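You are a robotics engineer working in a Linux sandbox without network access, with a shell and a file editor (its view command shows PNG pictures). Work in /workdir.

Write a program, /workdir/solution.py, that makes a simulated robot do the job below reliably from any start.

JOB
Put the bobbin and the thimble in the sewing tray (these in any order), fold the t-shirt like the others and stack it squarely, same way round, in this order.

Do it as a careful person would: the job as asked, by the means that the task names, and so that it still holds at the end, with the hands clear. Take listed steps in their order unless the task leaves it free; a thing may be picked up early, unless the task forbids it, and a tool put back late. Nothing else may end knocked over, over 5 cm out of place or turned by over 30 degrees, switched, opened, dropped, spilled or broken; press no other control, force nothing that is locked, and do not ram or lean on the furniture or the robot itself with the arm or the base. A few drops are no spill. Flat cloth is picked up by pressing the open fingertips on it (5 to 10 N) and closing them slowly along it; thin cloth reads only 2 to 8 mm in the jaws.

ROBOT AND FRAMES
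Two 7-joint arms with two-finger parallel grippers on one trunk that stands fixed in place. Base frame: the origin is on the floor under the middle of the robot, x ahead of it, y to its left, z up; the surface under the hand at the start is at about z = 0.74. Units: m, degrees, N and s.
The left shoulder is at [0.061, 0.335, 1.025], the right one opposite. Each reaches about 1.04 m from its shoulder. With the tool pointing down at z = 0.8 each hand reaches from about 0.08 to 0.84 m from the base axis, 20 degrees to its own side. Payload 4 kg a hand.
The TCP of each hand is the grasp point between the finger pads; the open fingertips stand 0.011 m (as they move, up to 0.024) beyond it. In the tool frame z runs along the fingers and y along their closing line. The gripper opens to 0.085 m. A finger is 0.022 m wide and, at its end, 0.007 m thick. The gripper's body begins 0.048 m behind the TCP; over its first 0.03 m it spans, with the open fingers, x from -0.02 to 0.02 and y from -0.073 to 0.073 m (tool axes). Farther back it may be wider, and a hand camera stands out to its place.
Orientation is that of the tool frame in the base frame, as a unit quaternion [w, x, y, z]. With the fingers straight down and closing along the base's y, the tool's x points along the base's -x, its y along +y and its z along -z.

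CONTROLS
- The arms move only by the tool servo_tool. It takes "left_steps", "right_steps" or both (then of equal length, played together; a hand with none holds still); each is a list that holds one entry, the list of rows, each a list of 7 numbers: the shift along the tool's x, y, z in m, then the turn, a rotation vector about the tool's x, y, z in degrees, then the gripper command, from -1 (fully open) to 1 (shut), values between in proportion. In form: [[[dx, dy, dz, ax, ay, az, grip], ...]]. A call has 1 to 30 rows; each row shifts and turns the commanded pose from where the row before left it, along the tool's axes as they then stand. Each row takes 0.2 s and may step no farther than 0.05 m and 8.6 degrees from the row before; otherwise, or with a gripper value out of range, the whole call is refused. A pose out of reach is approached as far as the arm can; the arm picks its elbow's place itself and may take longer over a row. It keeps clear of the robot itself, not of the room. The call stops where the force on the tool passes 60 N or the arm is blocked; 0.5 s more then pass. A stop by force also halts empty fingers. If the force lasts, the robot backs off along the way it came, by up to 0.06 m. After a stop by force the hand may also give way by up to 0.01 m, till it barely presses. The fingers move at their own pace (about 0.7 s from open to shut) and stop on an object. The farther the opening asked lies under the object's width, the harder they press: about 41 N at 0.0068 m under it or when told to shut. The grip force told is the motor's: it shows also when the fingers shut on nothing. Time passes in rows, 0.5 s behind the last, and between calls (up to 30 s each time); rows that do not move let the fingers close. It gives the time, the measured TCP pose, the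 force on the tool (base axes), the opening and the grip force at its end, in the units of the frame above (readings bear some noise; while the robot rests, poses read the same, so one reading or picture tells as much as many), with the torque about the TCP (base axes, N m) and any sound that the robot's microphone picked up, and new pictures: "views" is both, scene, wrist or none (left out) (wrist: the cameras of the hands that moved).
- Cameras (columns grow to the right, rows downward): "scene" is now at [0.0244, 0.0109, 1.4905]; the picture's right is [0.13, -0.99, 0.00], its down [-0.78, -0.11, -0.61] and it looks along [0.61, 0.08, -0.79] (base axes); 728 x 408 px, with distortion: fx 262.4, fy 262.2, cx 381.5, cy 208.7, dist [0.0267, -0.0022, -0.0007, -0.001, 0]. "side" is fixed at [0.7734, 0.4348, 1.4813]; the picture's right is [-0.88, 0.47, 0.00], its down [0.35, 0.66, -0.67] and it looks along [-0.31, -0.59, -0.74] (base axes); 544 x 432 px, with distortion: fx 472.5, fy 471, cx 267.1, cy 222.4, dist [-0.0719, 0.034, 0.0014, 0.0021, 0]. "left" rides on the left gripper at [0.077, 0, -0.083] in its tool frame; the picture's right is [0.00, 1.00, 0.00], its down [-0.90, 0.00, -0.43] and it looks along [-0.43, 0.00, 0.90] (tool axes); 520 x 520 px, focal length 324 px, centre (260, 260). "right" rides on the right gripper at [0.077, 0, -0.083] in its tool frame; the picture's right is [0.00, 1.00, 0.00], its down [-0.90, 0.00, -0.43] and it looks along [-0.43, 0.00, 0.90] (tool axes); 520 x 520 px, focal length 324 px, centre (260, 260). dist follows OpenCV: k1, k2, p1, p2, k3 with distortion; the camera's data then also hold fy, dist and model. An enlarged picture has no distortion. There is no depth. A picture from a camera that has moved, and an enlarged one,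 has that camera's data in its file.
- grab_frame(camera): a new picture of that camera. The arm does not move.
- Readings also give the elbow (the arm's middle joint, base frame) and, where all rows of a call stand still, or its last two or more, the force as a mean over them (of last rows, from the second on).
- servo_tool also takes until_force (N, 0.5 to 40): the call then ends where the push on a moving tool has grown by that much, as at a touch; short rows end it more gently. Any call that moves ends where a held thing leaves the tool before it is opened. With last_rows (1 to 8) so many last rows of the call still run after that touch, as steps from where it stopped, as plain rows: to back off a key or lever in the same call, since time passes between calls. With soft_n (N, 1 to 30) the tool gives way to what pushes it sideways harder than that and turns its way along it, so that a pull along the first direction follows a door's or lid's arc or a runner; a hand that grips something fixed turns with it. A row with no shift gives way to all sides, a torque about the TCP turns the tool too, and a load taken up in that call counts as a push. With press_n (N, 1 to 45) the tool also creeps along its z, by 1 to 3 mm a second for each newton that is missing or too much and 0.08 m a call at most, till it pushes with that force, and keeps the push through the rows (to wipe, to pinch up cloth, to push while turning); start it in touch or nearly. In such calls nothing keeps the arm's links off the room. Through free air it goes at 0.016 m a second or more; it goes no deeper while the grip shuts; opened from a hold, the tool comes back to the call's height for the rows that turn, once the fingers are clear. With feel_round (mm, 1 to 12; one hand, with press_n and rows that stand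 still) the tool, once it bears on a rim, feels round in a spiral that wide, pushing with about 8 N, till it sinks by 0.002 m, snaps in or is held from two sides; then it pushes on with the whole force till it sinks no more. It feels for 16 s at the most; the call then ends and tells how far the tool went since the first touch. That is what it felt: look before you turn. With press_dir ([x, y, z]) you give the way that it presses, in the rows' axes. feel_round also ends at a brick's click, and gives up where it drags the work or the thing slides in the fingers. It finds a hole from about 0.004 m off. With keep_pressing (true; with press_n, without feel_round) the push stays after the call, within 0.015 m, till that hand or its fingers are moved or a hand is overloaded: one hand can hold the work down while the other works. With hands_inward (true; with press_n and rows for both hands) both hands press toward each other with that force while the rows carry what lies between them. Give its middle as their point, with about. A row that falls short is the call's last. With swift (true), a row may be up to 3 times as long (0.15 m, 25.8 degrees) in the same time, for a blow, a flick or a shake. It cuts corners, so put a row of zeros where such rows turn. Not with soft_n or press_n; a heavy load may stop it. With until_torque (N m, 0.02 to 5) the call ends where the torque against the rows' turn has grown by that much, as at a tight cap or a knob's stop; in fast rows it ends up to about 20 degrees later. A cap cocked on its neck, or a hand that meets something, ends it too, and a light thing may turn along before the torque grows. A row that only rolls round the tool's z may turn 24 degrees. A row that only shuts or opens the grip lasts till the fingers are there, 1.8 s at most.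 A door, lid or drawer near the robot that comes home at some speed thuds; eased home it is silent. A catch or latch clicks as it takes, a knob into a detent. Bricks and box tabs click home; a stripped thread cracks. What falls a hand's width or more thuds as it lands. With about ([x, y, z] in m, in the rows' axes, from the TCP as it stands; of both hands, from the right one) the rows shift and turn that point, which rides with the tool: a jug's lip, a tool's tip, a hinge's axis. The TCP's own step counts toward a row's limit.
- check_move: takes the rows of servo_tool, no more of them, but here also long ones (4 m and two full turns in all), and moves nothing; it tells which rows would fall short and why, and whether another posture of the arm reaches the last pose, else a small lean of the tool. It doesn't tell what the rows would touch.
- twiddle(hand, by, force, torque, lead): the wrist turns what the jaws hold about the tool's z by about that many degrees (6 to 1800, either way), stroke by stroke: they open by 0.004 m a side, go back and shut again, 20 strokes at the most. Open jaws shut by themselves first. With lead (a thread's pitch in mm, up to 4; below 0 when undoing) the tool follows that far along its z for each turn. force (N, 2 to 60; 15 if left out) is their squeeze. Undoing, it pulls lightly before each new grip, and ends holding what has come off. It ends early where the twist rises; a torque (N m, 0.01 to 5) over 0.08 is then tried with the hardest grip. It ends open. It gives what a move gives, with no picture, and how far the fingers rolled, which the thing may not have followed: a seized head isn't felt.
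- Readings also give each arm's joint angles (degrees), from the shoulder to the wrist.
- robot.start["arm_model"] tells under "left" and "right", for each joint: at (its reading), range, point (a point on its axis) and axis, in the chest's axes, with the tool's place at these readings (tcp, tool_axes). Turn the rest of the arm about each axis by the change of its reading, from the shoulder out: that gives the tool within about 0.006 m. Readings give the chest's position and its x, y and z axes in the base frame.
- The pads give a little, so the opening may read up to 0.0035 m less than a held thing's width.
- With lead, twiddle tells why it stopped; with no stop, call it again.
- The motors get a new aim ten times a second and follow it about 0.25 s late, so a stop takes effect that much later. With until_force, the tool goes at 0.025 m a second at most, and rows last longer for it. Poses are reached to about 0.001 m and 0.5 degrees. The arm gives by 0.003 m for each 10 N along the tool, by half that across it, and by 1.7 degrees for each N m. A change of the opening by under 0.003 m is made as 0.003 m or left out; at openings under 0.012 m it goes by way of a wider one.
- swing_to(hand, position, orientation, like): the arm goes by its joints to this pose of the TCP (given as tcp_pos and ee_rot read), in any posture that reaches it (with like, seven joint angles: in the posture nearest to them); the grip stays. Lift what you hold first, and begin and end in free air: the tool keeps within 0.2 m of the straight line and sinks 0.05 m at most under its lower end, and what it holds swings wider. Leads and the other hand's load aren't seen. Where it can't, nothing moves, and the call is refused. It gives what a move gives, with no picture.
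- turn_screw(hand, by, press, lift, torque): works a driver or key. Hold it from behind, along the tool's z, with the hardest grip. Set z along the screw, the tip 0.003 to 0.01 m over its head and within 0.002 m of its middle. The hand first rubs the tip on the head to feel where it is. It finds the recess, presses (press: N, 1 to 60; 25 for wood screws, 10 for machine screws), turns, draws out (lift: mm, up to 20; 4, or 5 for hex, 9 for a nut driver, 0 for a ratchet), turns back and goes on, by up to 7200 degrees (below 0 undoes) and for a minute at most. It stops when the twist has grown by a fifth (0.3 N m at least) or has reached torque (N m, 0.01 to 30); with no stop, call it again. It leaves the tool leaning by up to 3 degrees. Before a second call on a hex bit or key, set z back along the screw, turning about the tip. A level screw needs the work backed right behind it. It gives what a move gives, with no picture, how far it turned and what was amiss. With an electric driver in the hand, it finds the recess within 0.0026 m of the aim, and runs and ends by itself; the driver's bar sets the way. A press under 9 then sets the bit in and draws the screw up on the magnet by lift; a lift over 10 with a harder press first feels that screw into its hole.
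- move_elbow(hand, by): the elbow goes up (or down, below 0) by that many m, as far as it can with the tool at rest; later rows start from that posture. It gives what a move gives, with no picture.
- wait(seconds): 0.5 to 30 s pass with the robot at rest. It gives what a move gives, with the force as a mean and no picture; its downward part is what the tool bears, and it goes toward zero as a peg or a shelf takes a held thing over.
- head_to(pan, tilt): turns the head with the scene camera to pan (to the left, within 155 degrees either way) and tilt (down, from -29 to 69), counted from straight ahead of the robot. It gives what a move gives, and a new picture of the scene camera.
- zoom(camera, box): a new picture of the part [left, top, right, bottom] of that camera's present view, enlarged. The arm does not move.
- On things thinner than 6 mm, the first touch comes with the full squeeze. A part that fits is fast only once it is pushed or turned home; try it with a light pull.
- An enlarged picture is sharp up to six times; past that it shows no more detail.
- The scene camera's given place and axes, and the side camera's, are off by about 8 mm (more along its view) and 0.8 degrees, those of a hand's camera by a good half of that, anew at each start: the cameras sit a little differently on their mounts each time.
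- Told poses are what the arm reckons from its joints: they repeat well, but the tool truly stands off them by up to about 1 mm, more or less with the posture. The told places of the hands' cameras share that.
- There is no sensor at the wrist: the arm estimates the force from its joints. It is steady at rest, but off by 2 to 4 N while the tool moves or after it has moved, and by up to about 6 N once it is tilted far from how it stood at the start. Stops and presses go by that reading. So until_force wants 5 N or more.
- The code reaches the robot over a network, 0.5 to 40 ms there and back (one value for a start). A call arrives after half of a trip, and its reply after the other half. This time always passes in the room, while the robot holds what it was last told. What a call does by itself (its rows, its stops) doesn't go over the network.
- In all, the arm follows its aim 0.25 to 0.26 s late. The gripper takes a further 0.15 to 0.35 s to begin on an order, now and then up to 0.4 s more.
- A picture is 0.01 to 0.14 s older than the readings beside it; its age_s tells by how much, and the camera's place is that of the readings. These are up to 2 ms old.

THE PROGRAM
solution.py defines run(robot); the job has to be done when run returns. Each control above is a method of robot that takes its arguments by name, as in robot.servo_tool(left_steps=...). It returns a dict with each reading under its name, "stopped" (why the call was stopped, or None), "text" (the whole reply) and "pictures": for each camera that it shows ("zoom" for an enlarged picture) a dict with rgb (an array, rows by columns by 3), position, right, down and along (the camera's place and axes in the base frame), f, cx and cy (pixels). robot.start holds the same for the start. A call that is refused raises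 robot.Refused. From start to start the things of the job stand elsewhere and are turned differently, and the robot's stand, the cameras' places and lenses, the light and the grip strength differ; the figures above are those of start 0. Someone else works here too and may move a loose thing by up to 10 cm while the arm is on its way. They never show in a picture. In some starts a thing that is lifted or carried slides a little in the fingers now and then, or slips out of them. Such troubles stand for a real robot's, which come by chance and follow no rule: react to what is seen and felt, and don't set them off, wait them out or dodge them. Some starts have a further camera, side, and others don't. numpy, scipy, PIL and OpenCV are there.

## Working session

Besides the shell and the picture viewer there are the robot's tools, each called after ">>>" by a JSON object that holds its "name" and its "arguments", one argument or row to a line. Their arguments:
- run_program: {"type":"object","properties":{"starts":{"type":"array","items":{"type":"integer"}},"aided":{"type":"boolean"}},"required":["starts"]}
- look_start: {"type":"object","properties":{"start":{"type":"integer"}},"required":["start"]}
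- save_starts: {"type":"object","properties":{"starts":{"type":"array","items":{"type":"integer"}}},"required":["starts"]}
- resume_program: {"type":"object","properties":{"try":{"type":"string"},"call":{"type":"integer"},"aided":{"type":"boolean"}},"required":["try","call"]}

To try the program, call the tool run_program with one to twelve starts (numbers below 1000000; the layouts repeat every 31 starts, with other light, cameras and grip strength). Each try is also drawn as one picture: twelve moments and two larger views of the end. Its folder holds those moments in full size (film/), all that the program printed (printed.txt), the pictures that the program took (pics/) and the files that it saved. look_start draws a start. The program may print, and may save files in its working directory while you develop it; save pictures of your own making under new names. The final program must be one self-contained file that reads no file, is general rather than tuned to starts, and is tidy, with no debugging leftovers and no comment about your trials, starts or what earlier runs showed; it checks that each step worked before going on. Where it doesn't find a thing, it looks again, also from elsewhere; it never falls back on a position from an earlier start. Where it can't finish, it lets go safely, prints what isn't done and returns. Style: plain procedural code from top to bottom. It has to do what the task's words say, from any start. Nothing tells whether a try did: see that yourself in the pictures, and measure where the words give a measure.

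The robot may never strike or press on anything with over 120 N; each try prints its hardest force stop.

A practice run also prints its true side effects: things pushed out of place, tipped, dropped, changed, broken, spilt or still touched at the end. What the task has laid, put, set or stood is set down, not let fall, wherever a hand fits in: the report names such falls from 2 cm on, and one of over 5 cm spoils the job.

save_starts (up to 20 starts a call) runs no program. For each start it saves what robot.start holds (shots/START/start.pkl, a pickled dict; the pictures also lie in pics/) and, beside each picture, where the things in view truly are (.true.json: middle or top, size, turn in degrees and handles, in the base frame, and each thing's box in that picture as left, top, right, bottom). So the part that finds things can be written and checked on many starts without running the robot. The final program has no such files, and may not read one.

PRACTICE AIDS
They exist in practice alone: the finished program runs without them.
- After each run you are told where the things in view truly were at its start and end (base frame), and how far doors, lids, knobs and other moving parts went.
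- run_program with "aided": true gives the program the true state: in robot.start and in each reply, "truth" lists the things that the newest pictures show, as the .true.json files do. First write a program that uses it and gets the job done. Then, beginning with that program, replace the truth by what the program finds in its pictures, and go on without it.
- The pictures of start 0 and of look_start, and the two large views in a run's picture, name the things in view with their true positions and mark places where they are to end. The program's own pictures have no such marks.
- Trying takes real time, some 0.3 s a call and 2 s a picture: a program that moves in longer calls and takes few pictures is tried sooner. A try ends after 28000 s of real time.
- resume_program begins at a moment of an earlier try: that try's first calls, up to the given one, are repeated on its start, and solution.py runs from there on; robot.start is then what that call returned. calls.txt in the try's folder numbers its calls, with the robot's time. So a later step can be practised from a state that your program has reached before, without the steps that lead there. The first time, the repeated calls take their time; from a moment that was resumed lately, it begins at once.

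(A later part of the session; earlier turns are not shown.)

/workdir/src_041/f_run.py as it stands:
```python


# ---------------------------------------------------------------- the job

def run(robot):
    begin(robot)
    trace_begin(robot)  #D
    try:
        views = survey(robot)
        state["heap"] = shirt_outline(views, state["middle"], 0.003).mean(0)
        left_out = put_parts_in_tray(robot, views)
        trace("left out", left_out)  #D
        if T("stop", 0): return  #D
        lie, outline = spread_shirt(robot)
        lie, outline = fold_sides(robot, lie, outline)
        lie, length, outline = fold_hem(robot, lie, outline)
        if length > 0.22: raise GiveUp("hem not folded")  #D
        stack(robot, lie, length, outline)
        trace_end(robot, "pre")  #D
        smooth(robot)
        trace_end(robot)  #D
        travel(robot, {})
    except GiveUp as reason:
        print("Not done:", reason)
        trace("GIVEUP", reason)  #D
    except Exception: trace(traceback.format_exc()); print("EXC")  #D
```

```bash
cd /workdir && sed -n 336,368p src/a_base.py; cat src/c_scene.py
```

```text
    first, joints = easy_pose(hand, where)
    return margins(hand, joints, between(first, where, 6)[None])[1][0, -1]


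def play(robot, ways, **options):
    """Runs the ways {hand: (places, axes)}, with each hand's grip as last set. Gives why they ended early, or None."""
    count, done = len(next(iter(ways.values()))[0]), 0
    for _ in range(count // 30 + 4):
        steps = {}
        for hand, (places, turns) in ways.items():
            place, axes = pose(hand)
            places, turns = np.vstack([place, places[done:done + 30]]), np.concatenate([axes[None], turns[done:done + 30]])
            shift = np.einsum("nji,nj->ni", turns[:-1], np.diff(places, axis=0))
            twist = np.degrees(turn_of(turns[:-1].transpose(0, 2, 1) @ turns[1:]))
            share = np.minimum(0.0495 / np.maximum(norm(shift), 1e-9), 1), np.minimum(8.5 / np.maximum(norm(twist), 1e-9), 1)
            rows = np.c_[shift * share[0][:, None], twist * share[1][:, None], np.full(len(shift), state["grip"][hand])]
            steps[hand + "_steps"] = [rows.tolist()]
        given = {name: value for name, value in options.items() if name != "views" or done + 30 >= count}
        stopped = note(robot.servo_tool(**steps, **given))["stopped"]
        if stopped and not ("left the tool" in stopped and min(state["grip"][hand] for hand in ways) < 0.9):
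            return stopped
        done += 30 if not stopped else int(np.argmin(sum(norm(way[0][done:done + 30] - pose(hand)[0]) for hand, way in ways.items())))
        if done >= count:
            return None
    return stopped


def hold_still(robot, openings, rows=1, **options):
    """Rows that only set the fingers of these hands; an opening of 0 shuts them."""
    for hand, width in openings.items():
        state["grip"][hand] = grip_for(width)
    steps = {hand + "_steps": [[[0, 0, 0, 0, 0, 0, state["grip"][hand]]] * rows] for hand in openings}
    return note(robot.servo_tool(**steps, **options))


# ---------------------------------------------------------------- the table and what is on it

TRAY_HEIGHT = 0.028
PILE_HEIGHT = 0.04


def find_table(views):
    """Finds the table's direction, the walls that stand at its edges and its front edge."""
    grid = grid_round(state["middle"], 0.85, 0.004)
    points = at_height(grid, 0.0)
    edges, outward, warmths = [], [], []
    for view in views:
        warmth = np.clip(sample(view, "yellow", points) + sample(view, "red", points), 0.1, 0.62)
        slope = np.nan_to_num(-np.stack(np.gradient(cv2.GaussianBlur(warmth, (0, 0), 1.5)), -1))
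        edge = (norm(slope) > 0.04) & (norm(grid - view["position"][:2]) < 2.2 * (view["position"][2] - TABLE_Z))
        edge &= norm(slope) > 0.85 * ndimage.maximum_filter(norm(slope), 3)
        edges.append(grid[edge])
        outward.append(bearing(slope[edge]))
        warmths.append(warmth)
    edges, outward = np.vstack(edges), np.concatenate(outward)
    warm = cv2.erode(np.nan_to_num(np.fmin.reduce(warmths)), np.ones((7, 7))) > 0.48
    wood = max(blobs(warm & (norm(grid - state["middle"]) < 0.5), grid), key=len)[::5]

    known = {90 * round(wrap(bearing(-normal) - state["table"][0]) / 90): -offset for normal, offset in state["walls"]}

    def wall_toward(angle, side):
        """The longest straight border between wood and grey with no wood beyond it: its length and its offset."""
        offsets = edges[abs(wrap(outward - angle - side)) < 15] @ heading(angle + side)
        offsets = offsets[offsets > np.percentile(wood @ heading(angle + side), 98) - 0.01]
        if side in known or -side in known:
            offsets = offsets[abs(offsets - known.get(side, np.inf)) < 0.07]
        if len(offsets) < 20:
            return 0, 0.0, side
        counts = np.exp(-((offsets[::5, None] - offsets) / 0.007) ** 2).sum(1)
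        return counts.max(), np.median(offsets[abs(offsets - offsets[::5][counts.argmax()]) < 0.01]), side

    fits = []
    for angle in state["table"][0] + np.arange(-4, 4, 0.2) if known else bearing(state["middle"]) + np.arange(-50, 50, 0.5):
        back, side = wall_toward(angle, 0), max(wall_toward(angle, -90), wall_toward(angle, 90))
        fits.append((np.sqrt(back[0]) + np.sqrt(side[0]), angle, back, side))
    _, angle, *found = max(fits)
    walls = {side: offset - 0.025 for side, offset in known.items()} | {side: offset for length, offset, side in found if length > 25}
    if 0 not in walls:
        raise GiveUp("the table's far edge is not to be seen")
    state["walls"] = [(-heading(angle + side), -walls[side]) for side in sorted(walls, key=abs)]

    depths = -state["walls"][0][1] - np.arange(0.4, 0.9, 0.002)
    across = state["middle"] @ heading(angle + 90) + np.arange(-0.5, 0.5, 0.005)
    strip = depths[:, None, None] * heading(angle) + across[:, None] * heading(angle + 90)
    steps = []
    for view in views:
        colour = np.stack([sample(view, layer, at_height(strip, 0.0)) for layer in ("bright", "yellow", "red")], -1)
        step = np.minimum(norm((np.roll(colour, 3, 0) - np.roll(colour, -3, 0)) * [1, 2, 2]), 0.25)
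        steps.append(step * np.roll(sample(view, "bare", at_height(strip, 0.0)), 4, 0))
    steps = np.where(on_table(strip, None) > 0, steps, np.nan)
    score = np.nansum(steps, (0, 2)) / (np.isfinite(steps).sum((0, 2)) + 40)
    state["table"] = angle, depths[5:-5][score[5:-5].argmax()]


def blobs(mask, grid):
    """The pieces of a mask over a grid, each as its points."""
    labels, count = ndimage.label(mask)
    return [grid[box][labels[box] == i + 1] for i, box in enumerate(ndimage.find_objects(labels))]


def find_work(views):
    """The middle of the cloth on the table, roughly."""
    grid = grid_round((0.6, 0.0), 0.9, 0.005)
    cloth = cv2.erode(agreed(views, "cloth", at_height(grid, 0.02)), np.ones((7, 7))) > 0.5
    pieces = [piece for piece in blobs(cloth, grid) if len(piece) > 120]
    return np.vstack(pieces).mean(0) if pieces else None


def on_table(points, front=0.0):
    """How far inside the walls the points lie and, unless front is None, inside the front edge moved out by that."""
    gaps = [points @ normal - offset for normal, offset in state["walls"]]
    if front is not None:
        gaps.append(points @ heading(state["table"][0]) - state["table"][1] + front)
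    return np.min(gaps, 0)


# A "box" is a rectangle on the table: its middle, the direction of its length, and its length and width.

def box_gap(points, box):
    """How far the points lie outside the box; below 0 inside it."""
    centre, angle, size = box
    beyond = abs((points - centre) @ np.array([heading(angle), heading(angle + 90)]).T) - np.asarray(size) / 2
    return norm(np.maximum(beyond, 0)) + np.minimum(beyond.max(-1), 0)


def find_tray(views, near, within):
    """The box of the tray's rim, or None."""
    grid = grid_round(near, within, 0.002)
    blue = ndimage.binary_closing(agreed(views, "blue", at_height(grid, TRAY_HEIGHT)) > 0.5, iterations=2)
    pieces = [piece for piece in blobs(ndimage.binary_fill_holes(blue), grid) if 2000 < len(piece) < 5000]
    if not pieces:
        return None
    centre, size, angle = cv2.minAreaRect(min(pieces, key=lambda piece: norm(piece.mean(0) - near)).astype(np.float32))
    return np.array(centre), angle + 90 * (size[1] > size[0]), np.sort(size)[::-1]


def find_pile(views, near, within, height=PILE_HEIGHT):
    """The box of the top shirt of the pile, lengthwise toward its collar, or None."""
    grid = grid_round(near, within, 0.002)
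    prints = [piece.mean(0) for piece in blobs(agreed(views, "pink", at_height(grid, height - 0.004)) > 0.5, grid) if len(piece) > 220]
    round_it = 0.05 * heading(np.arange(0, 360, 5.0))[None]
    prints = [place for place in prints if agreed(views, "cloth", at_height(place + round_it, height - 0.004)).mean() > 0.8]
    if not prints:
        return None
    centre = flower = min(prints, key=lambda place: norm(place - near))
    out, across = np.arange(0.06, 0.125, 0.001), np.arange(-0.06, 0.061, 0.003)

    def border(angle):
        """How sharply the cloth ends in that direction, and where."""
        strip = centre + out[:, None, None] * heading(angle) + across[:, None] * heading(angle + 90)
        share = agreed(views, "cloth", at_height(strip, height - 0.01)).mean(1)
        drop = -np.gradient(ndimage.gaussian_filter1d(share, 2.0))
        return drop.max(), out[drop.argmax()]

    for _ in range(2):
        borders = np.array([border(angle) for angle in range(360)]).reshape(4, 90, 2)
        angle = int(ndimage.gaussian_filter1d(borders[..., 0].sum(0), 2.0, mode="wrap").argmax())
        reaches = borders[:, angle, 1]
        centre = centre + reaches @ heading(angle + np.arange(0, 360, 90)) / 2
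    sizes = reaches + np.roll(reaches, 2)

    # The collar's seams show as fine lines on one side of the print.
    seams = np.zeros(4)
    for side, view in itertools.product(range(4), views):
        ring = flower + np.arange(0.039, 0.06, 0.001)[:, None, None] * heading(angle + 90 * side + np.arange(-25, 25, 1.0))
        shade = cv2.GaussianBlur(sample(view, "bright", at_height(ring, height - 0.004)), (0, 0), 4, sigmaY=1)
        seams[side] += np.nan_to_num(abs(np.diff(shade, 2, axis=0)).mean(), nan=0.002)
    side = int(seams.argmax())
    trace("pile", centre, angle + 90 * side, sizes, seams * 1000 / len(views), flower - centre)  #D
    return centre, wrap(angle + 90.0 * side), np.array([sizes[side], sizes[side - 1]])


def map_clutter(views):
    """Maps what else stands on the table: a thing can only be where no picture shows the table through it."""
    cell = 0.01
    grid = grid_round(state["middle"], 0.8, cell)
    solid, heights = (on_table(grid) > 0.025) & (box_gap(grid, state["tray"]) > 0.02) & (box_gap(grid, state["pile"]) > 0.02), np.zeros(grid.shape[:2])
    for level in np.arange(0.0, 0.32, cell):
        solid &= np.nan_to_num(np.fmax.reduce([sample(view, "low", at_height(grid, level)) for view in views])) < 0.5
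        if level == 0:
            labels = ndimage.label(ndimage.binary_dilation(solid))[0]
            solid &= np.bincount(labels[solid], minlength=labels.max() + 1)[labels] > 30
        heights[solid] = level + cell
    state["heights"] = grid, heights
    mark_obstacles()


def mark_obstacles():
    """Turns the clutter, the tray and the pile into distances for the arms to keep."""
    grid, heights = state["heights"]
    cell = grid[1, 0, 0] - grid[0, 0, 0]
    heights = np.maximum.reduce([heights, TRAY_HEIGHT * (box_gap(grid, state["tray"]) < 0), PILE_HEIGHT * (box_gap(grid, state["pile"]) < 0)])
    empty = np.arange(0.0, 0.6, cell) >= heights[..., None]
    distances = ndimage.distance_transform_edt(empty) - ndimage.distance_transform_edt(~empty) - np.where(empty, 0.3, -0.7)
    state["clutter"] = at_height(grid[0, 0], 0.0), cell, distances * cell
    state["floor"] = ndimage.distance_transform_edt(state["heights"][1] == 0) * cell - cell / 2


def clutter_gap(points):
    """How far the points on the table lie from the clutter."""
    corner, cell, _ = state["clutter"]
    return ndimage.map_coordinates(state["floor"], np.moveaxis((points - corner[:2]) / cell, -1, 0), order=1, mode="nearest")


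def choose_rests():
    """Gives each hand a place to wait, near the robot and away from the work."""
    state["rest"] = {}
    for hand, side in zip(HANDS, (1, -1)):
        options = []
        for outward, height in itertools.product((20, 5, -10, -25, -40), (0.28, 0.34)):
            place = shoulder(hand) + 0.34 * heading(state["table"][0] + side * outward)
            where = spot(place, height, middle_yaw(hand, place))
            joints = elbow_up(hand, where)
            options.append((min(safety({hand: where[None, None]}, {hand: joints})[0].min(), 1.5), where, joints))
        state["rest"][hand] = max(options, key=lambda option: option[0])[1:]


def see_again(robot, name):
    """Looks closely at the tray or the pile, and from farther off if it is not there, and notes its box. Gives the views."""
    centre, angle, _ = state[name]
    for distance in (0.3, 0.4, 0.5):
        views = []
        for side in (-1, 1):
            views += look(robot, centre, distance, None, 10 * side * heading(angle + 300 * distance))
        box = {"tray": find_tray, "pile": find_pile}[name](views, centre, distance) if views else None
        if box:
            state[name] = box
            return views
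    raise GiveUp("the %s is not to be found" % name)


def survey(robot):
    """Looks the table over with all cameras. Finds its edges, the tray, the pile and the clutter; gives the views."""
    views = [view_of(robot.start, camera) for camera in ("scene",) + HANDS]
    for pan in (0, -35, 35, -70, 70, None):
        state["middle"] = find_work(views)
        if state["middle"] is not None:
            break
        if pan is None:
            raise GiveUp("no shirts are to be seen")
        views.append(view_of(note(robot.head_to(pan=pan, tilt=50)), "scene"))
    find_table(views)
    choose_rests()
    middle, (angle, front) = state["middle"], state["table"]
    state["eye"] = eye = min(HANDS, key=lambda hand: norm(middle - shoulder(hand)))
    other = HANDS[1 - HANDS.index(eye)]
    ahead = heading(angle)
    roomy = max((heading(angle + 90), heading(angle - 90)), key=lambda way: on_table(middle + 0.5 * way))
    edge = middle - ahead * (middle @ ahead - front)
    far, views = [view for view in views if view["camera"] == "scene"], []
    for hand, depth, aside, distance, turned, slant in (
            (other, 0.2, 0.38, 0.42, 0, 0), (other, 0.52, 0.38, 0.44, 0, 20), (other, 0.27, 0.25, 0.38, 75, 0),
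            (eye, 0.17, 0.0, 0.42, 0, 0), (eye, 0.52, 0.0, 0.44, 0, 20), (eye, 0.25, 0.17, 0.4, 80, 0), (eye, 0.28, -0.05, 0.34, -60, 5)):
        views += look(robot, edge + depth * ahead + aside * roomy, distance, angle + turned, slant * ahead, hand)
        if aside == 0 and depth < 0.2:
            far.append(view_of(robot.grab_frame(camera="scene") | {k: state["now"][k] for k in ("left_joint angles", "right_joint angles")}, "scene"))
    calibrate(views)
    for name, finder in (("tray", find_tray), ("pile", find_pile)):
        state[name] = finder(views, middle, 0.7) or finder(far, middle, 0.7) or (middle, angle, None)
    views += see_again(robot, "pile")
    if not find_tray(views, middle, 0.7):
        views += see_again(robot, "tray")
    find_table(views)
    state["doubt"] = 0.005
    map_clutter(views + far)
    choose_rests()
    trace_survey(views + far)  #D
    return views
```

```bash
cd /workdir && cat src/d_parts.py src/f_run.py
```

```text
# ---------------------------------------------------------------- the bobbin and the thimble

# Each part's kind of pixel, the level at which its patch lies, its radius, and the fingertips' height for the grip.
PARTS = {"bobbin": ("pink", 0.026, 0.015, 0.009), "thimble": ("metal", 0.02, 0.01, 0.005)}


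def find_part(views, name, near, within):
    """Where the part stands, or None."""
    kind, level, radius, _ = PARTS[name]
    cell = 0.001 if within < 0.2 else 0.002
    grid = grid_round(near, within, cell)
    off = norm(grid_round((0, 0), 0.03, cell))
    disc, ring = (off < 0.8 * radius).astype(np.float32), ((off > radius + 0.008) & (off < radius + 0.015)).astype(np.float32)
    scores, patches = [], []
    for view in views:
        patch = sample(view, kind, at_height(grid, level))
        patch[on_table(behind(view, grid, level, 0.0)) < (0.002 if kind == "metal" else -0.03)] = np.nan
        seen = cv2.filter2D(np.isfinite(patch).astype(np.float32), -1, disc / disc.sum()) > 0.8
        patches.append(np.nan_to_num(patch))
        score = cv2.filter2D(patches[-1], -1, disc / disc.sum()) - 2 * cv2.filter2D(patches[-1], -1, ring / ring.sum())
        scores.append(np.where(seen, score, np.nan))
    score = np.nansum(scores, 0) / (np.isfinite(scores).sum(0) + 0.3)
    score[(on_table(grid, 0.03) < 0.03) | (clutter_gap(grid) < 0.03) | (box_gap(grid, state["pile"]) < 0)] = 0
    score -= 0.3 * np.maximum(norm(grid - state["middle"]) - 0.4, 0)
    trace("part", name, score.max(), grid[np.unravel_index(score.argmax(), score.shape)])  #D
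    if score.max() < 0.2:
        return None
    place = grid[np.unravel_index(score.argmax(), score.shape)]
    for _ in range(3):
        weights = np.sum(patches, 0) * (norm(grid - place) < radius + 0.009)
        place = np.average(grid.reshape(-1, 2), 0, weights.ravel())
    return place


def search_part(robot, name, near):
    """Looks for the part at the given place and then all round it. Gives its place, or None, and the last views."""
    depth, length = heading(state["table"][0]), heading(state["table"][0] + 90)
    for aside, distance in ((0 * depth, 0.3), (-0.12 * depth, 0.42), (0.2 * length, 0.42), (-0.2 * length, 0.42), (0.2 * depth, 0.42)):
        hand = min(HANDS, key=lambda h: norm(near + aside - shoulder(h)))
        views = look(robot, near + aside, distance, hand=hand)
        place = find_part(views, name, near + aside, 0.19 if distance < 0.4 else 0.35) if views else None
        if place is not None:
            break
    return place, views


def awkwardness(views, name, place):
    """For each yaw in steps of 15 degrees, how much is in the open fingers' way or points a corner at them."""
    kind, level, radius, _ = PARTS[name]
    yaws = np.arange(0, 180, 15)
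    out = np.arange(radius + 0.012, 0.055, 0.003)
    feet = np.array([(a, b) for a in np.r_[out, -out] for b in np.arange(-0.014, 0.015, 0.004)])
    points = place + feet[:, :1] * heading(yaws + 90)[:, None] + feet[:, 1:] * heading(yaws)[:, None]
    busy = sum(agreed(views, other, at_height(points, 0.015)) for other in ("cloth", "blue", "pink", "metal"))
    corners = place + (radius + 0.002) * heading(yaws[:, None] + np.add.outer([0, 90, 180, 270], [-14, -7, 0, 7, 14]).ravel())
    return dict(zip(yaws, 30 * busy.mean(1) + 30 * agreed(views, kind, at_height(corners, level - 0.006)).mean(1) ** 2))


def plan_part(name, place, slot, views):
    """A way that takes the part at its place and sets it down at the slot in the tray."""
    low = PARTS[name][3]
    costs, routes = awkwardness(views, name, place), []
    across = state["tray"][1]
    for hand in sorted(HANDS, key=lambda h: max(norm(place - shoulder(h)), norm(slot - shoulder(h)))):
        options = []
        for yaw in sorted(costs, key=lambda y: costs[y] + abs(wrap(y - middle_yaw(hand, place), 180)) / 90)[:2]:
            end = yaw + wrap(across - yaw, 180)
            upright = (8, 8, 3)
            options.append((costs[yaw], [
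                key(place, 0.14, yaw, FIRM), key(place, 0.06, yaw, upright), key(place, low, yaw, upright),
                key(place, low + 0.04, yaw, upright), key(slot, low + 0.04, end, upright),
                key(slot, low + 0.002, end, upright), key(slot, 0.13, end, FIRM)]))
        routes.append(plan({hand: options}))
        if routes[-1][0] < 6:
            break
    return min(routes, key=lambda route: route[0])


def pick_and_place(robot, name, place, slot, views):
    """One try at putting the part into the tray. Gives where to look for the part next."""
    radius = PARTS[name][2]
    spots = set_out(robot, plan_part(name, place, slot, views))
    (hand, way), = spots.items()
    state["grip"][hand] = grip_for(0.085)
    for _ in range(3):
        glide(robot, {hand: way[1:2]}, views="wrist")
        seen = find_part([view_of(state["now"], hand)], name, place, 0.04) if hand in state["now"]["pictures"] else None
        trace("hover", name, hand, place, seen)  #D
        if seen is None or norm(seen - place) > 0.02:
            glide(robot, {hand: way[:1]})
            return place
        shift, place = seen - place, seen
        way[:4, :2] += shift
        if norm(shift) < 0.005:
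            break
    hold_still(robot, {hand: 2 * radius + 0.026})
    if not glide(robot, {hand: way[1:3]}, 0.02):
        hold_still(robot, {hand: 0})
    held = 1.4 * radius < opening(hand) < 2 * radius + 0.012
    trace("grip", name, opening(hand), held)  #D
    if held and not glide(robot, {hand: way[3:5]}, 0.03) and opening(hand) > radius:
        touch_down(robot, hand, way[5], 0.005, 6)
        trace("set", here(hand), state["now"]["stopped"])  #D
    place = here(hand)[:2]
    hold_still(robot, {hand: 2 * radius + 0.016})
    glide(robot, {hand: [raised(here(hand), 0.11)]})
    return place


def put_parts_in_tray(robot, survey_views):
    """Puts both parts into the tray and sees that they are there."""
    places = {name: find_part(survey_views, name, state["middle"], 0.6) for name in PARTS}
    for name in PARTS:
        place, views = places[name], survey_views
        if place is None:
            place, views = search_part(robot, name, (state["middle"] + state["tray"][0]) / 2)
        for _ in range(8):
            if place is None or box_gap(place, state["tray"]) < -0.008:
                break
            centre, angle, size = state["tray"]
            slots = [centre + side * size[0] * 0.21 * heading(angle) for side in (1, -1)]
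            inside = [p for other, p in places.items() if other != name and p is not None and box_gap(p, state["tray"]) < 0]
            slot = max(slots, key=lambda s: norm(s - inside[0]) if inside else -norm(s - place))
            place, views = search_part(robot, name, pick_and_place(robot, name, place, slot, views))
            tray = find_tray(views, centre, 0.25) if views else None
            trace("tray", tray and tray[0] - centre)  #D
            if tray and norm(tray[0] - centre) > 0.02:
                see_again(robot, "tray")
                mark_obstacles()
        places[name] = place
        if place is None or box_gap(place, state["tray"]) > -0.008:
            raise GiveUp("the %s %s" % (name, "is not to be found" if place is None else "would not go into the tray"))


# ---------------------------------------------------------------- the job

def stand_clear(robot):
    """Sets down what a hand still holds, and takes both hands to their rests."""
    for hand in HANDS:
        if state["grip"][hand] > 0.9:
            if opening(hand) > HOLDING:
                touch_down(robot, hand, raised(here(hand), TABLE_Z + 0.01 - here(hand)[2]), 0.01, 6)
            let_go(robot, [hand], width=opening(hand) + 0.02)
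    if "rest" in state:
        travel(robot, {})


def run(robot):
    begin(robot)
    trace_begin(robot)  #D
    to_do = ["put the bobbin and the thimble in the tray", "fold the t-shirt", "stack it squarely"]
    try:
        views = survey(robot)
        state["heap"] = find_heap(views)
        if not T("noparts", 0):  #D
         put_parts_in_tray(robot, views)
        to_do.pop(0)
        lie, outline = spread_shirt(robot)
        lie, outline = fold_sides(robot, lie, outline)
        if T("stop", 0) == 3: raise GiveUp("stop")  #D
        lie, length, outline = fold_hem(robot, lie, outline)
        to_do.pop(0)
        follow_pile(robot)
        stack(robot, lie, length, outline)
        smooth(robot)
        trace_end(robot)  #D
        check_stack(robot)
    except (GiveUp, robot.Refused) as reason:
        print("Stopped, as %s. Not done: %s." % (reason, "; ".join(to_do)))
        trace("GIVEUP", reason)  #D
    except Exception: trace(traceback.format_exc()); print("EXC")  #D
    try:
        stand_clear(robot)
    except (GiveUp, robot.Refused) as reason:
        print("The hands are not back at rest, as %s." % reason)
```

```bash
cd /workdir && cat src/e_shirt.py
```

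```text
# ---------------------------------------------------------------- seeing the shirt

# The flat shirt's outline in shirt coordinates: across from its middle line, and up from its hem.
HALF_SHIRT = np.array([(0.117, 0), (0.121, 0.1), (0.128, 0.188), (0.165, 0.18), (0.206, 0.238), (0.12, 0.295), (0.046, 0.326), (0.018, 0.315)])
SHIRT = np.vstack([HALF_SHIRT, HALF_SHIRT[::-1] * [-1, 1]])
HEM_CORNER, SLEEVE_TIP = HALF_SHIRT[0], HALF_SHIRT[4]
SHIRT_MIDDLE = np.array([0, 0.16])

# A "lie" tells how the shirt lies: where the middle of its hem is, and the direction of its collar.


def placed(points, origin, angle):
    """Shirt coordinates on the table."""
    points = np.asarray(points, float)
    return origin + points[..., :1] * heading(angle - 90) + points[..., 1:2] * heading(angle)


def unplaced(points, origin, angle):
    return (points - origin) @ np.array([heading(angle - 90), heading(angle)]).T


def along_edges(polygon, gap=0.003):
    ends = np.roll(polygon, -1, 0)
    return np.vstack([between(a, b, max(int(norm(b - a) / gap), 1)) for a, b in zip(polygon, ends)])


def shirt_outline(views, near, level, on_pile=False):
    """The outline of the largest piece of cloth near that place, anticlockwise in steps of 1 mm, or None."""
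    grid = grid_round(near, 0.33, 0.001)
    cloth = agreed(views, "cloth", at_height(grid, level)) > 0.5 if views else np.zeros(grid.shape[:2], bool)
    cloth &= on_table(grid, 0.05) > 0
    if not on_pile:
        hidden = True
        for view in views:
            gaps = [box_gap(behind(view, grid, level, height), state["pile"]) for height in (0.005, PILE_HEIGHT)]
            hidden &= (np.minimum(*gaps) < 0.006) | np.isnan(sample(view, "cloth", at_height(grid, level)))
        cloth &= ~hidden
    cloth = cv2.morphologyEx(cloth.astype(np.uint8), cv2.MORPH_OPEN, np.ones((4, 4) if on_pile else (5, 5)))
    outlines = [o for o in cv2.findContours(cloth, cv2.RETR_EXTERNAL, cv2.CHAIN_APPROX_NONE)[0] if cv2.contourArea(o) > 5000]
    if not outlines:
        return None
    columns, rows = max(outlines, key=cv2.contourArea)[:, 0].T
    points = ndimage.gaussian_filter1d(grid[rows, columns], 1.2, axis=0, mode="wrap")
    if cv2.contourArea(points.astype(np.float32), oriented=True) < 0:
        points = points[::-1]
    run = np.r_[0, np.cumsum(norm(np.diff(points, axis=0)))]
    return np.stack([np.interp(np.arange(0, run[-1], 0.001), run, values) for values in points.T], -1)


def find_heap(views):
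    """Where the unfolded shirt lies, or else where to look for it."""
    outline = shirt_outline(views, state["middle"], 0.003)
    return state["middle"] if outline is None else outline.mean(0)


def see_shirt(robot, near, angle, distance, level, on_pile=False):
    """Looks at the shirt from both sides of that direction, and from elsewhere if need be. Gives outline and views."""
    for wider in (0.0, 0.1, 0.2):
        views = []
        for side in (-1, 1):
            way = side * heading(angle + 450 * wider)
            views += look(robot, near + (0.03 + wider) * way, distance, angle, -12 * way)
        outline = shirt_outline(views, near, level, on_pile)
        if outline is not None:
            return outline, views
    raise GiveUp("the shirt is not to be seen")


def fit_shape(shape, outline, lie=None):
    """Lays the shape's points on the outline, from the given lie or else from all round. Gives the lie and how far
    each point is from the outline."""
    tree, fits = cKDTree(outline), []
    starts = [lie] if lie else [(outline.mean(0) - placed(shape.mean(0), 0, a), a) for a in np.arange(0.0, 360.0, 30.0)]
    for origin, angle in starts:
        for _ in range(40):
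            points = placed(shape, origin, angle)
            misses, nearest = tree.query(points)
            weights = 1 / (1 + (misses / (2 * np.median(misses) + 0.001)) ** 2)
            a, b = np.average(points, 0, weights), np.average(outline[nearest], 0, weights)
            p, q = points - a, outline[nearest] - b
            change = np.degrees(np.arctan2(weights @ (p[:, 0] * q[:, 1] - p[:, 1] * q[:, 0]), weights @ (p * q).sum(1)))
            origin, angle = placed(origin - a, b, change + 90), angle + change
        fits.append((misses.mean() + cKDTree(points).query(outline[::3])[0].mean(), (origin, wrap(angle)), misses))
    return min(fits, key=lambda fit: fit[0])[1:]


def corners_of(outline, span=18):
    """The outline's outward corners, sharpest first: how far it turns there, its tip and its two edges' directions."""
    back, ahead = np.roll(outline, span, 0) - outline, np.roll(outline, -span, 0) - outline
    turns = wrap(bearing(ahead) - bearing(-back))
    peaks = np.nonzero((turns == ndimage.maximum_filter1d(turns, 2 * span, mode="wrap")) & (turns > 35))[0]
    corners = []
    for i in peaks[np.argsort(-turns[peaks])]:
        edges = [bearing(outline[(i + way * (span + 4)) % len(outline)] - outline[(i + way * 4) % len(outline)]) for way in (-1, 1)]
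        corners.append((turns[i], outline[i], edges))
    return corners


# A "bite" is a place to pinch an edge: the middle between the open fingers, the direction out of the cloth, and the
# opening. The outer finger comes down just beside the cloth.

def bite_at(outline, point, outward, width, deeper=0.0):
    local = unplaced(outline, point, outward)
    near = (abs(local[:, 0]) < 0.005) & (abs(local[:, 1]) < 0.035)
    edge = local[near, 1][np.argsort(abs(local[near, 1]))[:10]].mean() if near.any() else 0.0
    return point + (edge + 0.003 - deeper - width / 2) * heading(outward), outward, width


def corner_bites(outline, corner, width, inset, deeper=0.0):
    """The bites on the two edges of a corner."""
    _, tip, edges = corner
    return [bite_at(outline, tip + inset * heading(edge), edge + way, width, deeper) for edge, way in zip(edges, (90, -90))]


def crowding(bite):
    """A cost for a bite whose outer finger comes down close to the tray or the pile."""
    place, outward, width = bite
    finger = place + (width / 2 + 0.012) * heading(outward) + np.outer([-0.012, 0.012], heading(outward + 90))
    return 1500 * max(0.015 - min(box_gap(finger, state[name]).min() for name in ("tray", "pile")), 0)


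def seen_closer(views, outline, corner):
    """The outline and the corner as the camera nearest to that corner shows them."""
    view = min(views, key=lambda view: norm(view["position"][:2] - corner[1]))
    own = shirt_outline([view], outline.mean(0), 0.003)
    same = [other for other in corners_of(own) if norm(other[1] - corner[1]) < 0.012] if own is not None else []
    return (own, same[0]) if same else (outline, corner)


# ---------------------------------------------------------------- holding cloth

HOLDING = 0.00135            # the least opening of fingers that have cloth between them


def pinch(robot, hand, where, bite, force=7):
    """Presses the open fingers on the cloth and shuts them; after a miss, again a little farther in."""
    _, outward, width = bite
    for attempt in range(3):
        if attempt:
            width, where = width + 0.005, where - np.r_[T("redeep", 0.005) * heading(outward), 0, 0, 0, 0]
            hold_still(robot, {hand: width})
            glide(robot, {hand: [raised(here(hand), 0.015), raised(where, 0.015), where]}, 0.02)
        hold_still(robot, {hand: width}, 2, press_n=force + 2 * attempt)
        shot(robot, hand)  #D
        hold_still(robot, {hand: 0}, press_n=force + 2 * attempt)
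        shot(robot, hand)  #D
        glide(robot, {hand: [raised(here(hand), 0.006)]})
        trace("pinch", hand, here(hand), opening(hand), state["now"][hand + "_grip_force"])  #D
        if opening(hand) >= HOLDING:
            return True
    return False


def taking_keys(bite, first, away, height):
    """The four keys by which one of two hands comes to its bite: the first hand pinches at key 1, the second at
    key 3, and each keeps off in the direction away meanwhile."""
    place, outward, _ = bite
    yaw, aside = outward + 90, place + 0.05 * away
    if first:
        return [key(place, 0.11, yaw, LOOSE), key(place, height, yaw, PINCH),
                key(place, height + 0.006, yaw, LOOSE), key(place, height + 0.006, yaw, LOOSE)]
    return [key(aside, 0.14, yaw, FREE), key(aside, 0.12, yaw, FREE), key(place, 0.06, yaw, LOOSE), key(place, height, yaw, PINCH)]


def take_cloth(robot, route, bites, burrowing=()):
    """Sets out on a route that begins with the taking keys, and pinches. A burrowing hand comes in low from beside
    its bite, under what overhangs it. Gives the route's spots, or None after a miss."""
    spots = set_out(robot, route)
    hold_still(robot, {hand: bites[hand][route[3][hand]][2] for hand in spots})
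    for hand, (first, last) in zip(spots, ((1, 2), (2, 4))):
        where = spots[hand][last - 1]
        lean = norm(where[4:])
        where[:3] += np.r_[0.007 * where[4:] / max(lean, 15), 0.011 * np.sin(np.radians(lean))]
        bite = bites[hand][route[3][hand]]
        where[4:6] -= T("tilt", 4) * (hand in burrowing) * heading(bite[1])
        beside = np.r_[0.014 * (hand in burrowing) * heading(bite[1]), 0, 0, 0, 0]
        coming = np.array([raised(beside, 0.03), raised(beside, T("bh", 0.008)), raised(0 * beside, T("bh", 0.008))])
        legs = {h: np.insert(way, -1, way[-1] + coming * (h == hand), 0) for h, way in stretch_of(spots, first, last).items()}
        if glide(robot, legs) or here(hand)[2] > where[2] + 0.02 or not pinch(robot, hand, where, bite):
            let_go(robot, spots)
            return None
    return spots


def carry(robot, goals, step=0.03):
    """Moves hands that hold cloth; tells whether all still do at the end."""
    stopped = glide(robot, goals, step)
    trace("carry", stopped, [opening(hand) for hand in goals])  #D
    return not stopped and all(opening(hand) > HOLDING / 2 for hand in goals)


def let_go(robot, hands, onward=None, width=0.02):
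    """Opens the fingers a little and leaves by the given spots, or else straight up."""
    hold_still(robot, {hand: width for hand in hands})
    glide(robot, onward or {hand: [raised(here(hand), max(TABLE_Z + 0.1 - here(hand)[2], 0.02))] for hand in hands}, 0.025)
    hold_still(robot, {hand: 0.06 for hand in hands})


def leaving_keys(last, comb=None):
    """Back along the fingers or else low along the level vector comb, to lay the pinched edge down; then up."""
    back = drawn_back(last, 0.025) if comb is None else raised(last, T("combup", 0.01)) + np.r_[comb, np.zeros(7)]
    return [back, np.r_[back[:2], back[2] + 0.11, back[3:6], FREE]]


def folding_keys(hand, start, lie, side, yaw, twist, lean):
    """The keys that carry the sleeve (left hand) or the hem's corner (right hand) from its place in the flat shirt
    over onto the back, and leave it there. The hand twists on the way, as the edge that it holds does."""
    heights = {"left": (0.06, 0.072, 0.048, 0.028), "right": (0.03, 0.04, 0.03, 0.016)}[hand]
    mirror = T("sums", ((0.19, 0.15), (0.185, 0.148)))[side > 0][HANDS.index(hand)]
    across, up = unplaced(start, *lie)
    end, outward = placed((side * mirror - across, up), *lie), side * heading(lie[1] - 90)
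    keys = [key(start + (end - start) * share, height, yaw + twist * share, give, part * lean * outward) for height, (share, part, give) in
            zip(heights, ((0.25, 0.15, STEADY), (0.5, 0.45, STEADY), (0.8, 0.85, STEADY), (1, 1, FIRM)))]
    return keys + leaving_keys(keys[-1])


# ---------------------------------------------------------------- laying the shirt out

GRIPS = np.array([(-0.194, 0.239), (-0.106, 0.011)])      # where a sleeve and the hem below it are held
OVERSHOOT = np.array([(0.024, 0), (0.01, 0)])             # how much farther off than these the shirt comes to lie
HANG = 0.395                 # height of the hands from which the shirt just reaches the table


def free_room(points, overhang=0.0):
    """How far the points lie inside the free part of the table."""
    return np.minimum.reduce([on_table(points, overhang), on_table(points, None) - 0.04, clutter_gap(points),
                              box_gap(points, state["tray"]), box_gap(points, state["pile"])])


def choose_lies():
    """Lies that have room for the shirt within good reach, the best first. The near sleeve needs no table under it."""
    angle = state["table"][0]
    centres = grid_round(state["middle"], 0.45, 0.007).reshape(-1, 2)
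    centres = centres[(on_table(centres) > 0.09) & (free_room(centres) > 0.09)]
    rim, fits = np.maximum(along_edges(SHIRT, 0.015), [-0.125, 0]) - SHIRT_MIDDLE, []
    rim = np.vstack([rim, 0.6 * rim[::4]])
    for a in angle + np.arange(45.0, 136.0, 5.0):
        points = placed(rim, centres[:, None], a)
        room = free_room(points, np.maximum(-rim[:, 0] - 0.085, 0)).min(1)
        dragged = free_room(points[:, rim[:, 0] > 0] + 0.25 * rim[rim[:, 0] > 0, :1] * heading(a - 80)).min(1)
        start = placed(GRIPS - SHIRT_MIDDLE, centres[:, None], a) + (HANG + 0.04) * heading(a - 80)
        swept = np.minimum(on_table(start, None) - 0.04, clutter_gap(start) - 0.05).min(1)
        far = [norm(placed(point - SHIRT_MIDDLE, centres, a) - shoulder(hand)) for hand, point in zip(HANDS, (SLEEVE_TIP, HEM_CORNER))]
        hem = norm(placed((0.06, 0) - SHIRT_MIDDLE, centres, a) - shoulder("left"))
        near = norm(placed(GRIPS - SHIRT_MIDDLE, centres[:, None], a)).min(1)
        cost = 100 * np.maximum(0.012 - room, 0) + 20 * np.maximum(0.03 - room, 0) + 400 * np.maximum(-room, 0)
        cost -= 60 * np.minimum(swept, 0) + 60 * np.minimum(dragged, 0)
        cost += sum((np.maximum(reach - 0.68, 0) / 0.12) ** 2 for reach in far + [hem])
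        cost += 60 * np.maximum(0.035 - free_room(placed(HEM_CORNER + (0.015, 0.01) - SHIRT_MIDDLE, centres, a)), 0)
        cost += (np.maximum(T("near", 0.32) - near, 0) / 0.05) ** 2 + ((a - angle - 90) / 30) ** 2
        best = cost.argmin()
        fits.append((cost[best], centres[best] - 0.16 * heading(a), a, room[best], dragged[best], swept[best]))
    fits.sort(key=lambda fit: fit[0])
    trace("lies", fits[0])  #D
    return [fit[1:3] for fit in fits[:5]]


def plan_laying(bites, lie):
    """A way that takes the shirt by a sleeve and the hem below it, lets it hang out, lays it down toward the robot
    and folds the side that it holds onto the back."""
    places = np.array([bites[hand][0][0] for hand in HANDS])
    line, middle = bearing(places[0] - places[1]), places.mean(0)
    ends = placed(GRIPS - OVERSHOOT, *lie)
    halfway = heading(line + wrap(bearing(ends[0] - ends[1]) - line) / 2)
    far = heading(lie[1] - 80)
    lower = ends @ far - (ends @ far).min()
    drag, options = T("drag", 0.04), {}
    for i, (hand, side, outward) in enumerate(zip(HANDS, (1, -1), (33, 90))):
        keys = taking_keys(bites[hand][0], i == 0, side * heading(line), 0.004)
        yaw, top, turned = keys[0][3], HANG - lower[i], wrap(lie[1] + outward - bites[hand][0][1])
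        turned += T("tw", (57, 45))[0] * (i == 0)
        keys += [key(middle + side * 0.47 * norm(ends[0] - ends[1]) * halfway - 0.04 * far, 0.19, yaw + turned / 2, LOOSE),
                 key(middle + ends[i] - ends.mean(0), top + 0.03, yaw + turned, FREE),
                 key(ends[i] + (top + drag) * far, top + 0.02, yaw + turned, FREE),
                 key(ends[i] + (top + drag * 0.6) * far, top, yaw + turned, FREE)]
        for height in (0.2, 0.11, 0.035):
            hanging = max(height - lower[i], 0)
            keys.append(key(ends[i] + (hanging * (1 if height > 0.05 else 0.5) + drag * 0.6 * height / HANG) * far, 0.01 + hanging, yaw + turned, LOOSE if height > 0.05 else STEADY))
        options[hand] = [(0, keys + folding_keys(hand, placed(GRIPS[i], *lie), lie, -1, yaw + turned, T("tw", (57, 45))[1] * (i == 0), 45))]
    return plan(options)


def lay_out(robot, route, bites):
    spots = take_cloth(robot, route, bites, ["left"])
    if spots is None:
        return
    if carry(robot, stretch_of(spots, 4, 7), 0.04):
        note(robot.wait(seconds=3.5))
        if carry(robot, stretch_of(spots, 7, 11), 0.026) and carry(robot, stretch_of(spots, 11, 15), 0.02):
            return let_go(robot, HANDS, stretch_of(spots, 15))
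    glide(robot, stretch_of(spots, 10, 11), 0.03)
    let_go(robot, HANDS)


def spread_shirt(robot):
    """Gets the shirt to lie flat on its front with its near side folded in. Gives its lie and outline."""
    lies = choose_lies()
    near, rim = state["heap"], along_edges(SHIRT)
    rim = rim[rim[:, 0] > -0.055]
    for attempt in range(4):
        outline, views = see_shirt(robot, near, state["table"][0] + 90, 0.3, 0.003)
        corners = corners_of(outline)
        pairs = [(a, b) for a, b in itertools.permutations(corners[:5], 2)
                 if (a[1] - b[1]) @ heading(state["table"][0] + 90) > 0 and norm(a[1] - b[1]) > 0.12]
        if not pairs:
            raise GiveUp("the shirt shows no corners to take it by")
        pair = max(pairs, key=lambda pair: pair[0][0] + pair[1][0] - 300 * (pair[0][1] + pair[1][1]) @ heading(state["table"][0]))
        trace_top("heap", views, outline, [c[1] for c in pair], [c[0] for c in corners])  #D
        bites = {hand: corner_bites(*seen_closer(views, outline, corner), *sizes)[:1]
                 for hand, corner, sizes in zip(HANDS, pair, (T("lb", (0.023, 0.011, 0.001)), (0.028, 0.013, 0.0)))}
        for lie in lies:
            route = plan_laying(bites, lie)
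            trace_route("lay", route)  #D
            if route[0] < UNSAFE:
                break
        lay_out(robot, route, bites)
        outline, views = see_shirt(robot, placed(SHIRT_MIDDLE + (0.05, 0), *lie), lie[1], 0.4, 0.004)
        lie, misses = fit_shape(rim, outline, lie)
        trace_top("side-1", views, outline, placed(rim, *lie), (lie, misses.mean(), misses.max(), widths_of(outline, lie, np.arange(0.02, 0.3, 0.045)).T))  #D
        if T("stop", 0) == 2: raise GiveUp("stop")  #D
        if misses.mean() < 0.012:
            return lie, outline
        near = outline.mean(0)
    raise GiveUp("the shirt would not lie flat")
```

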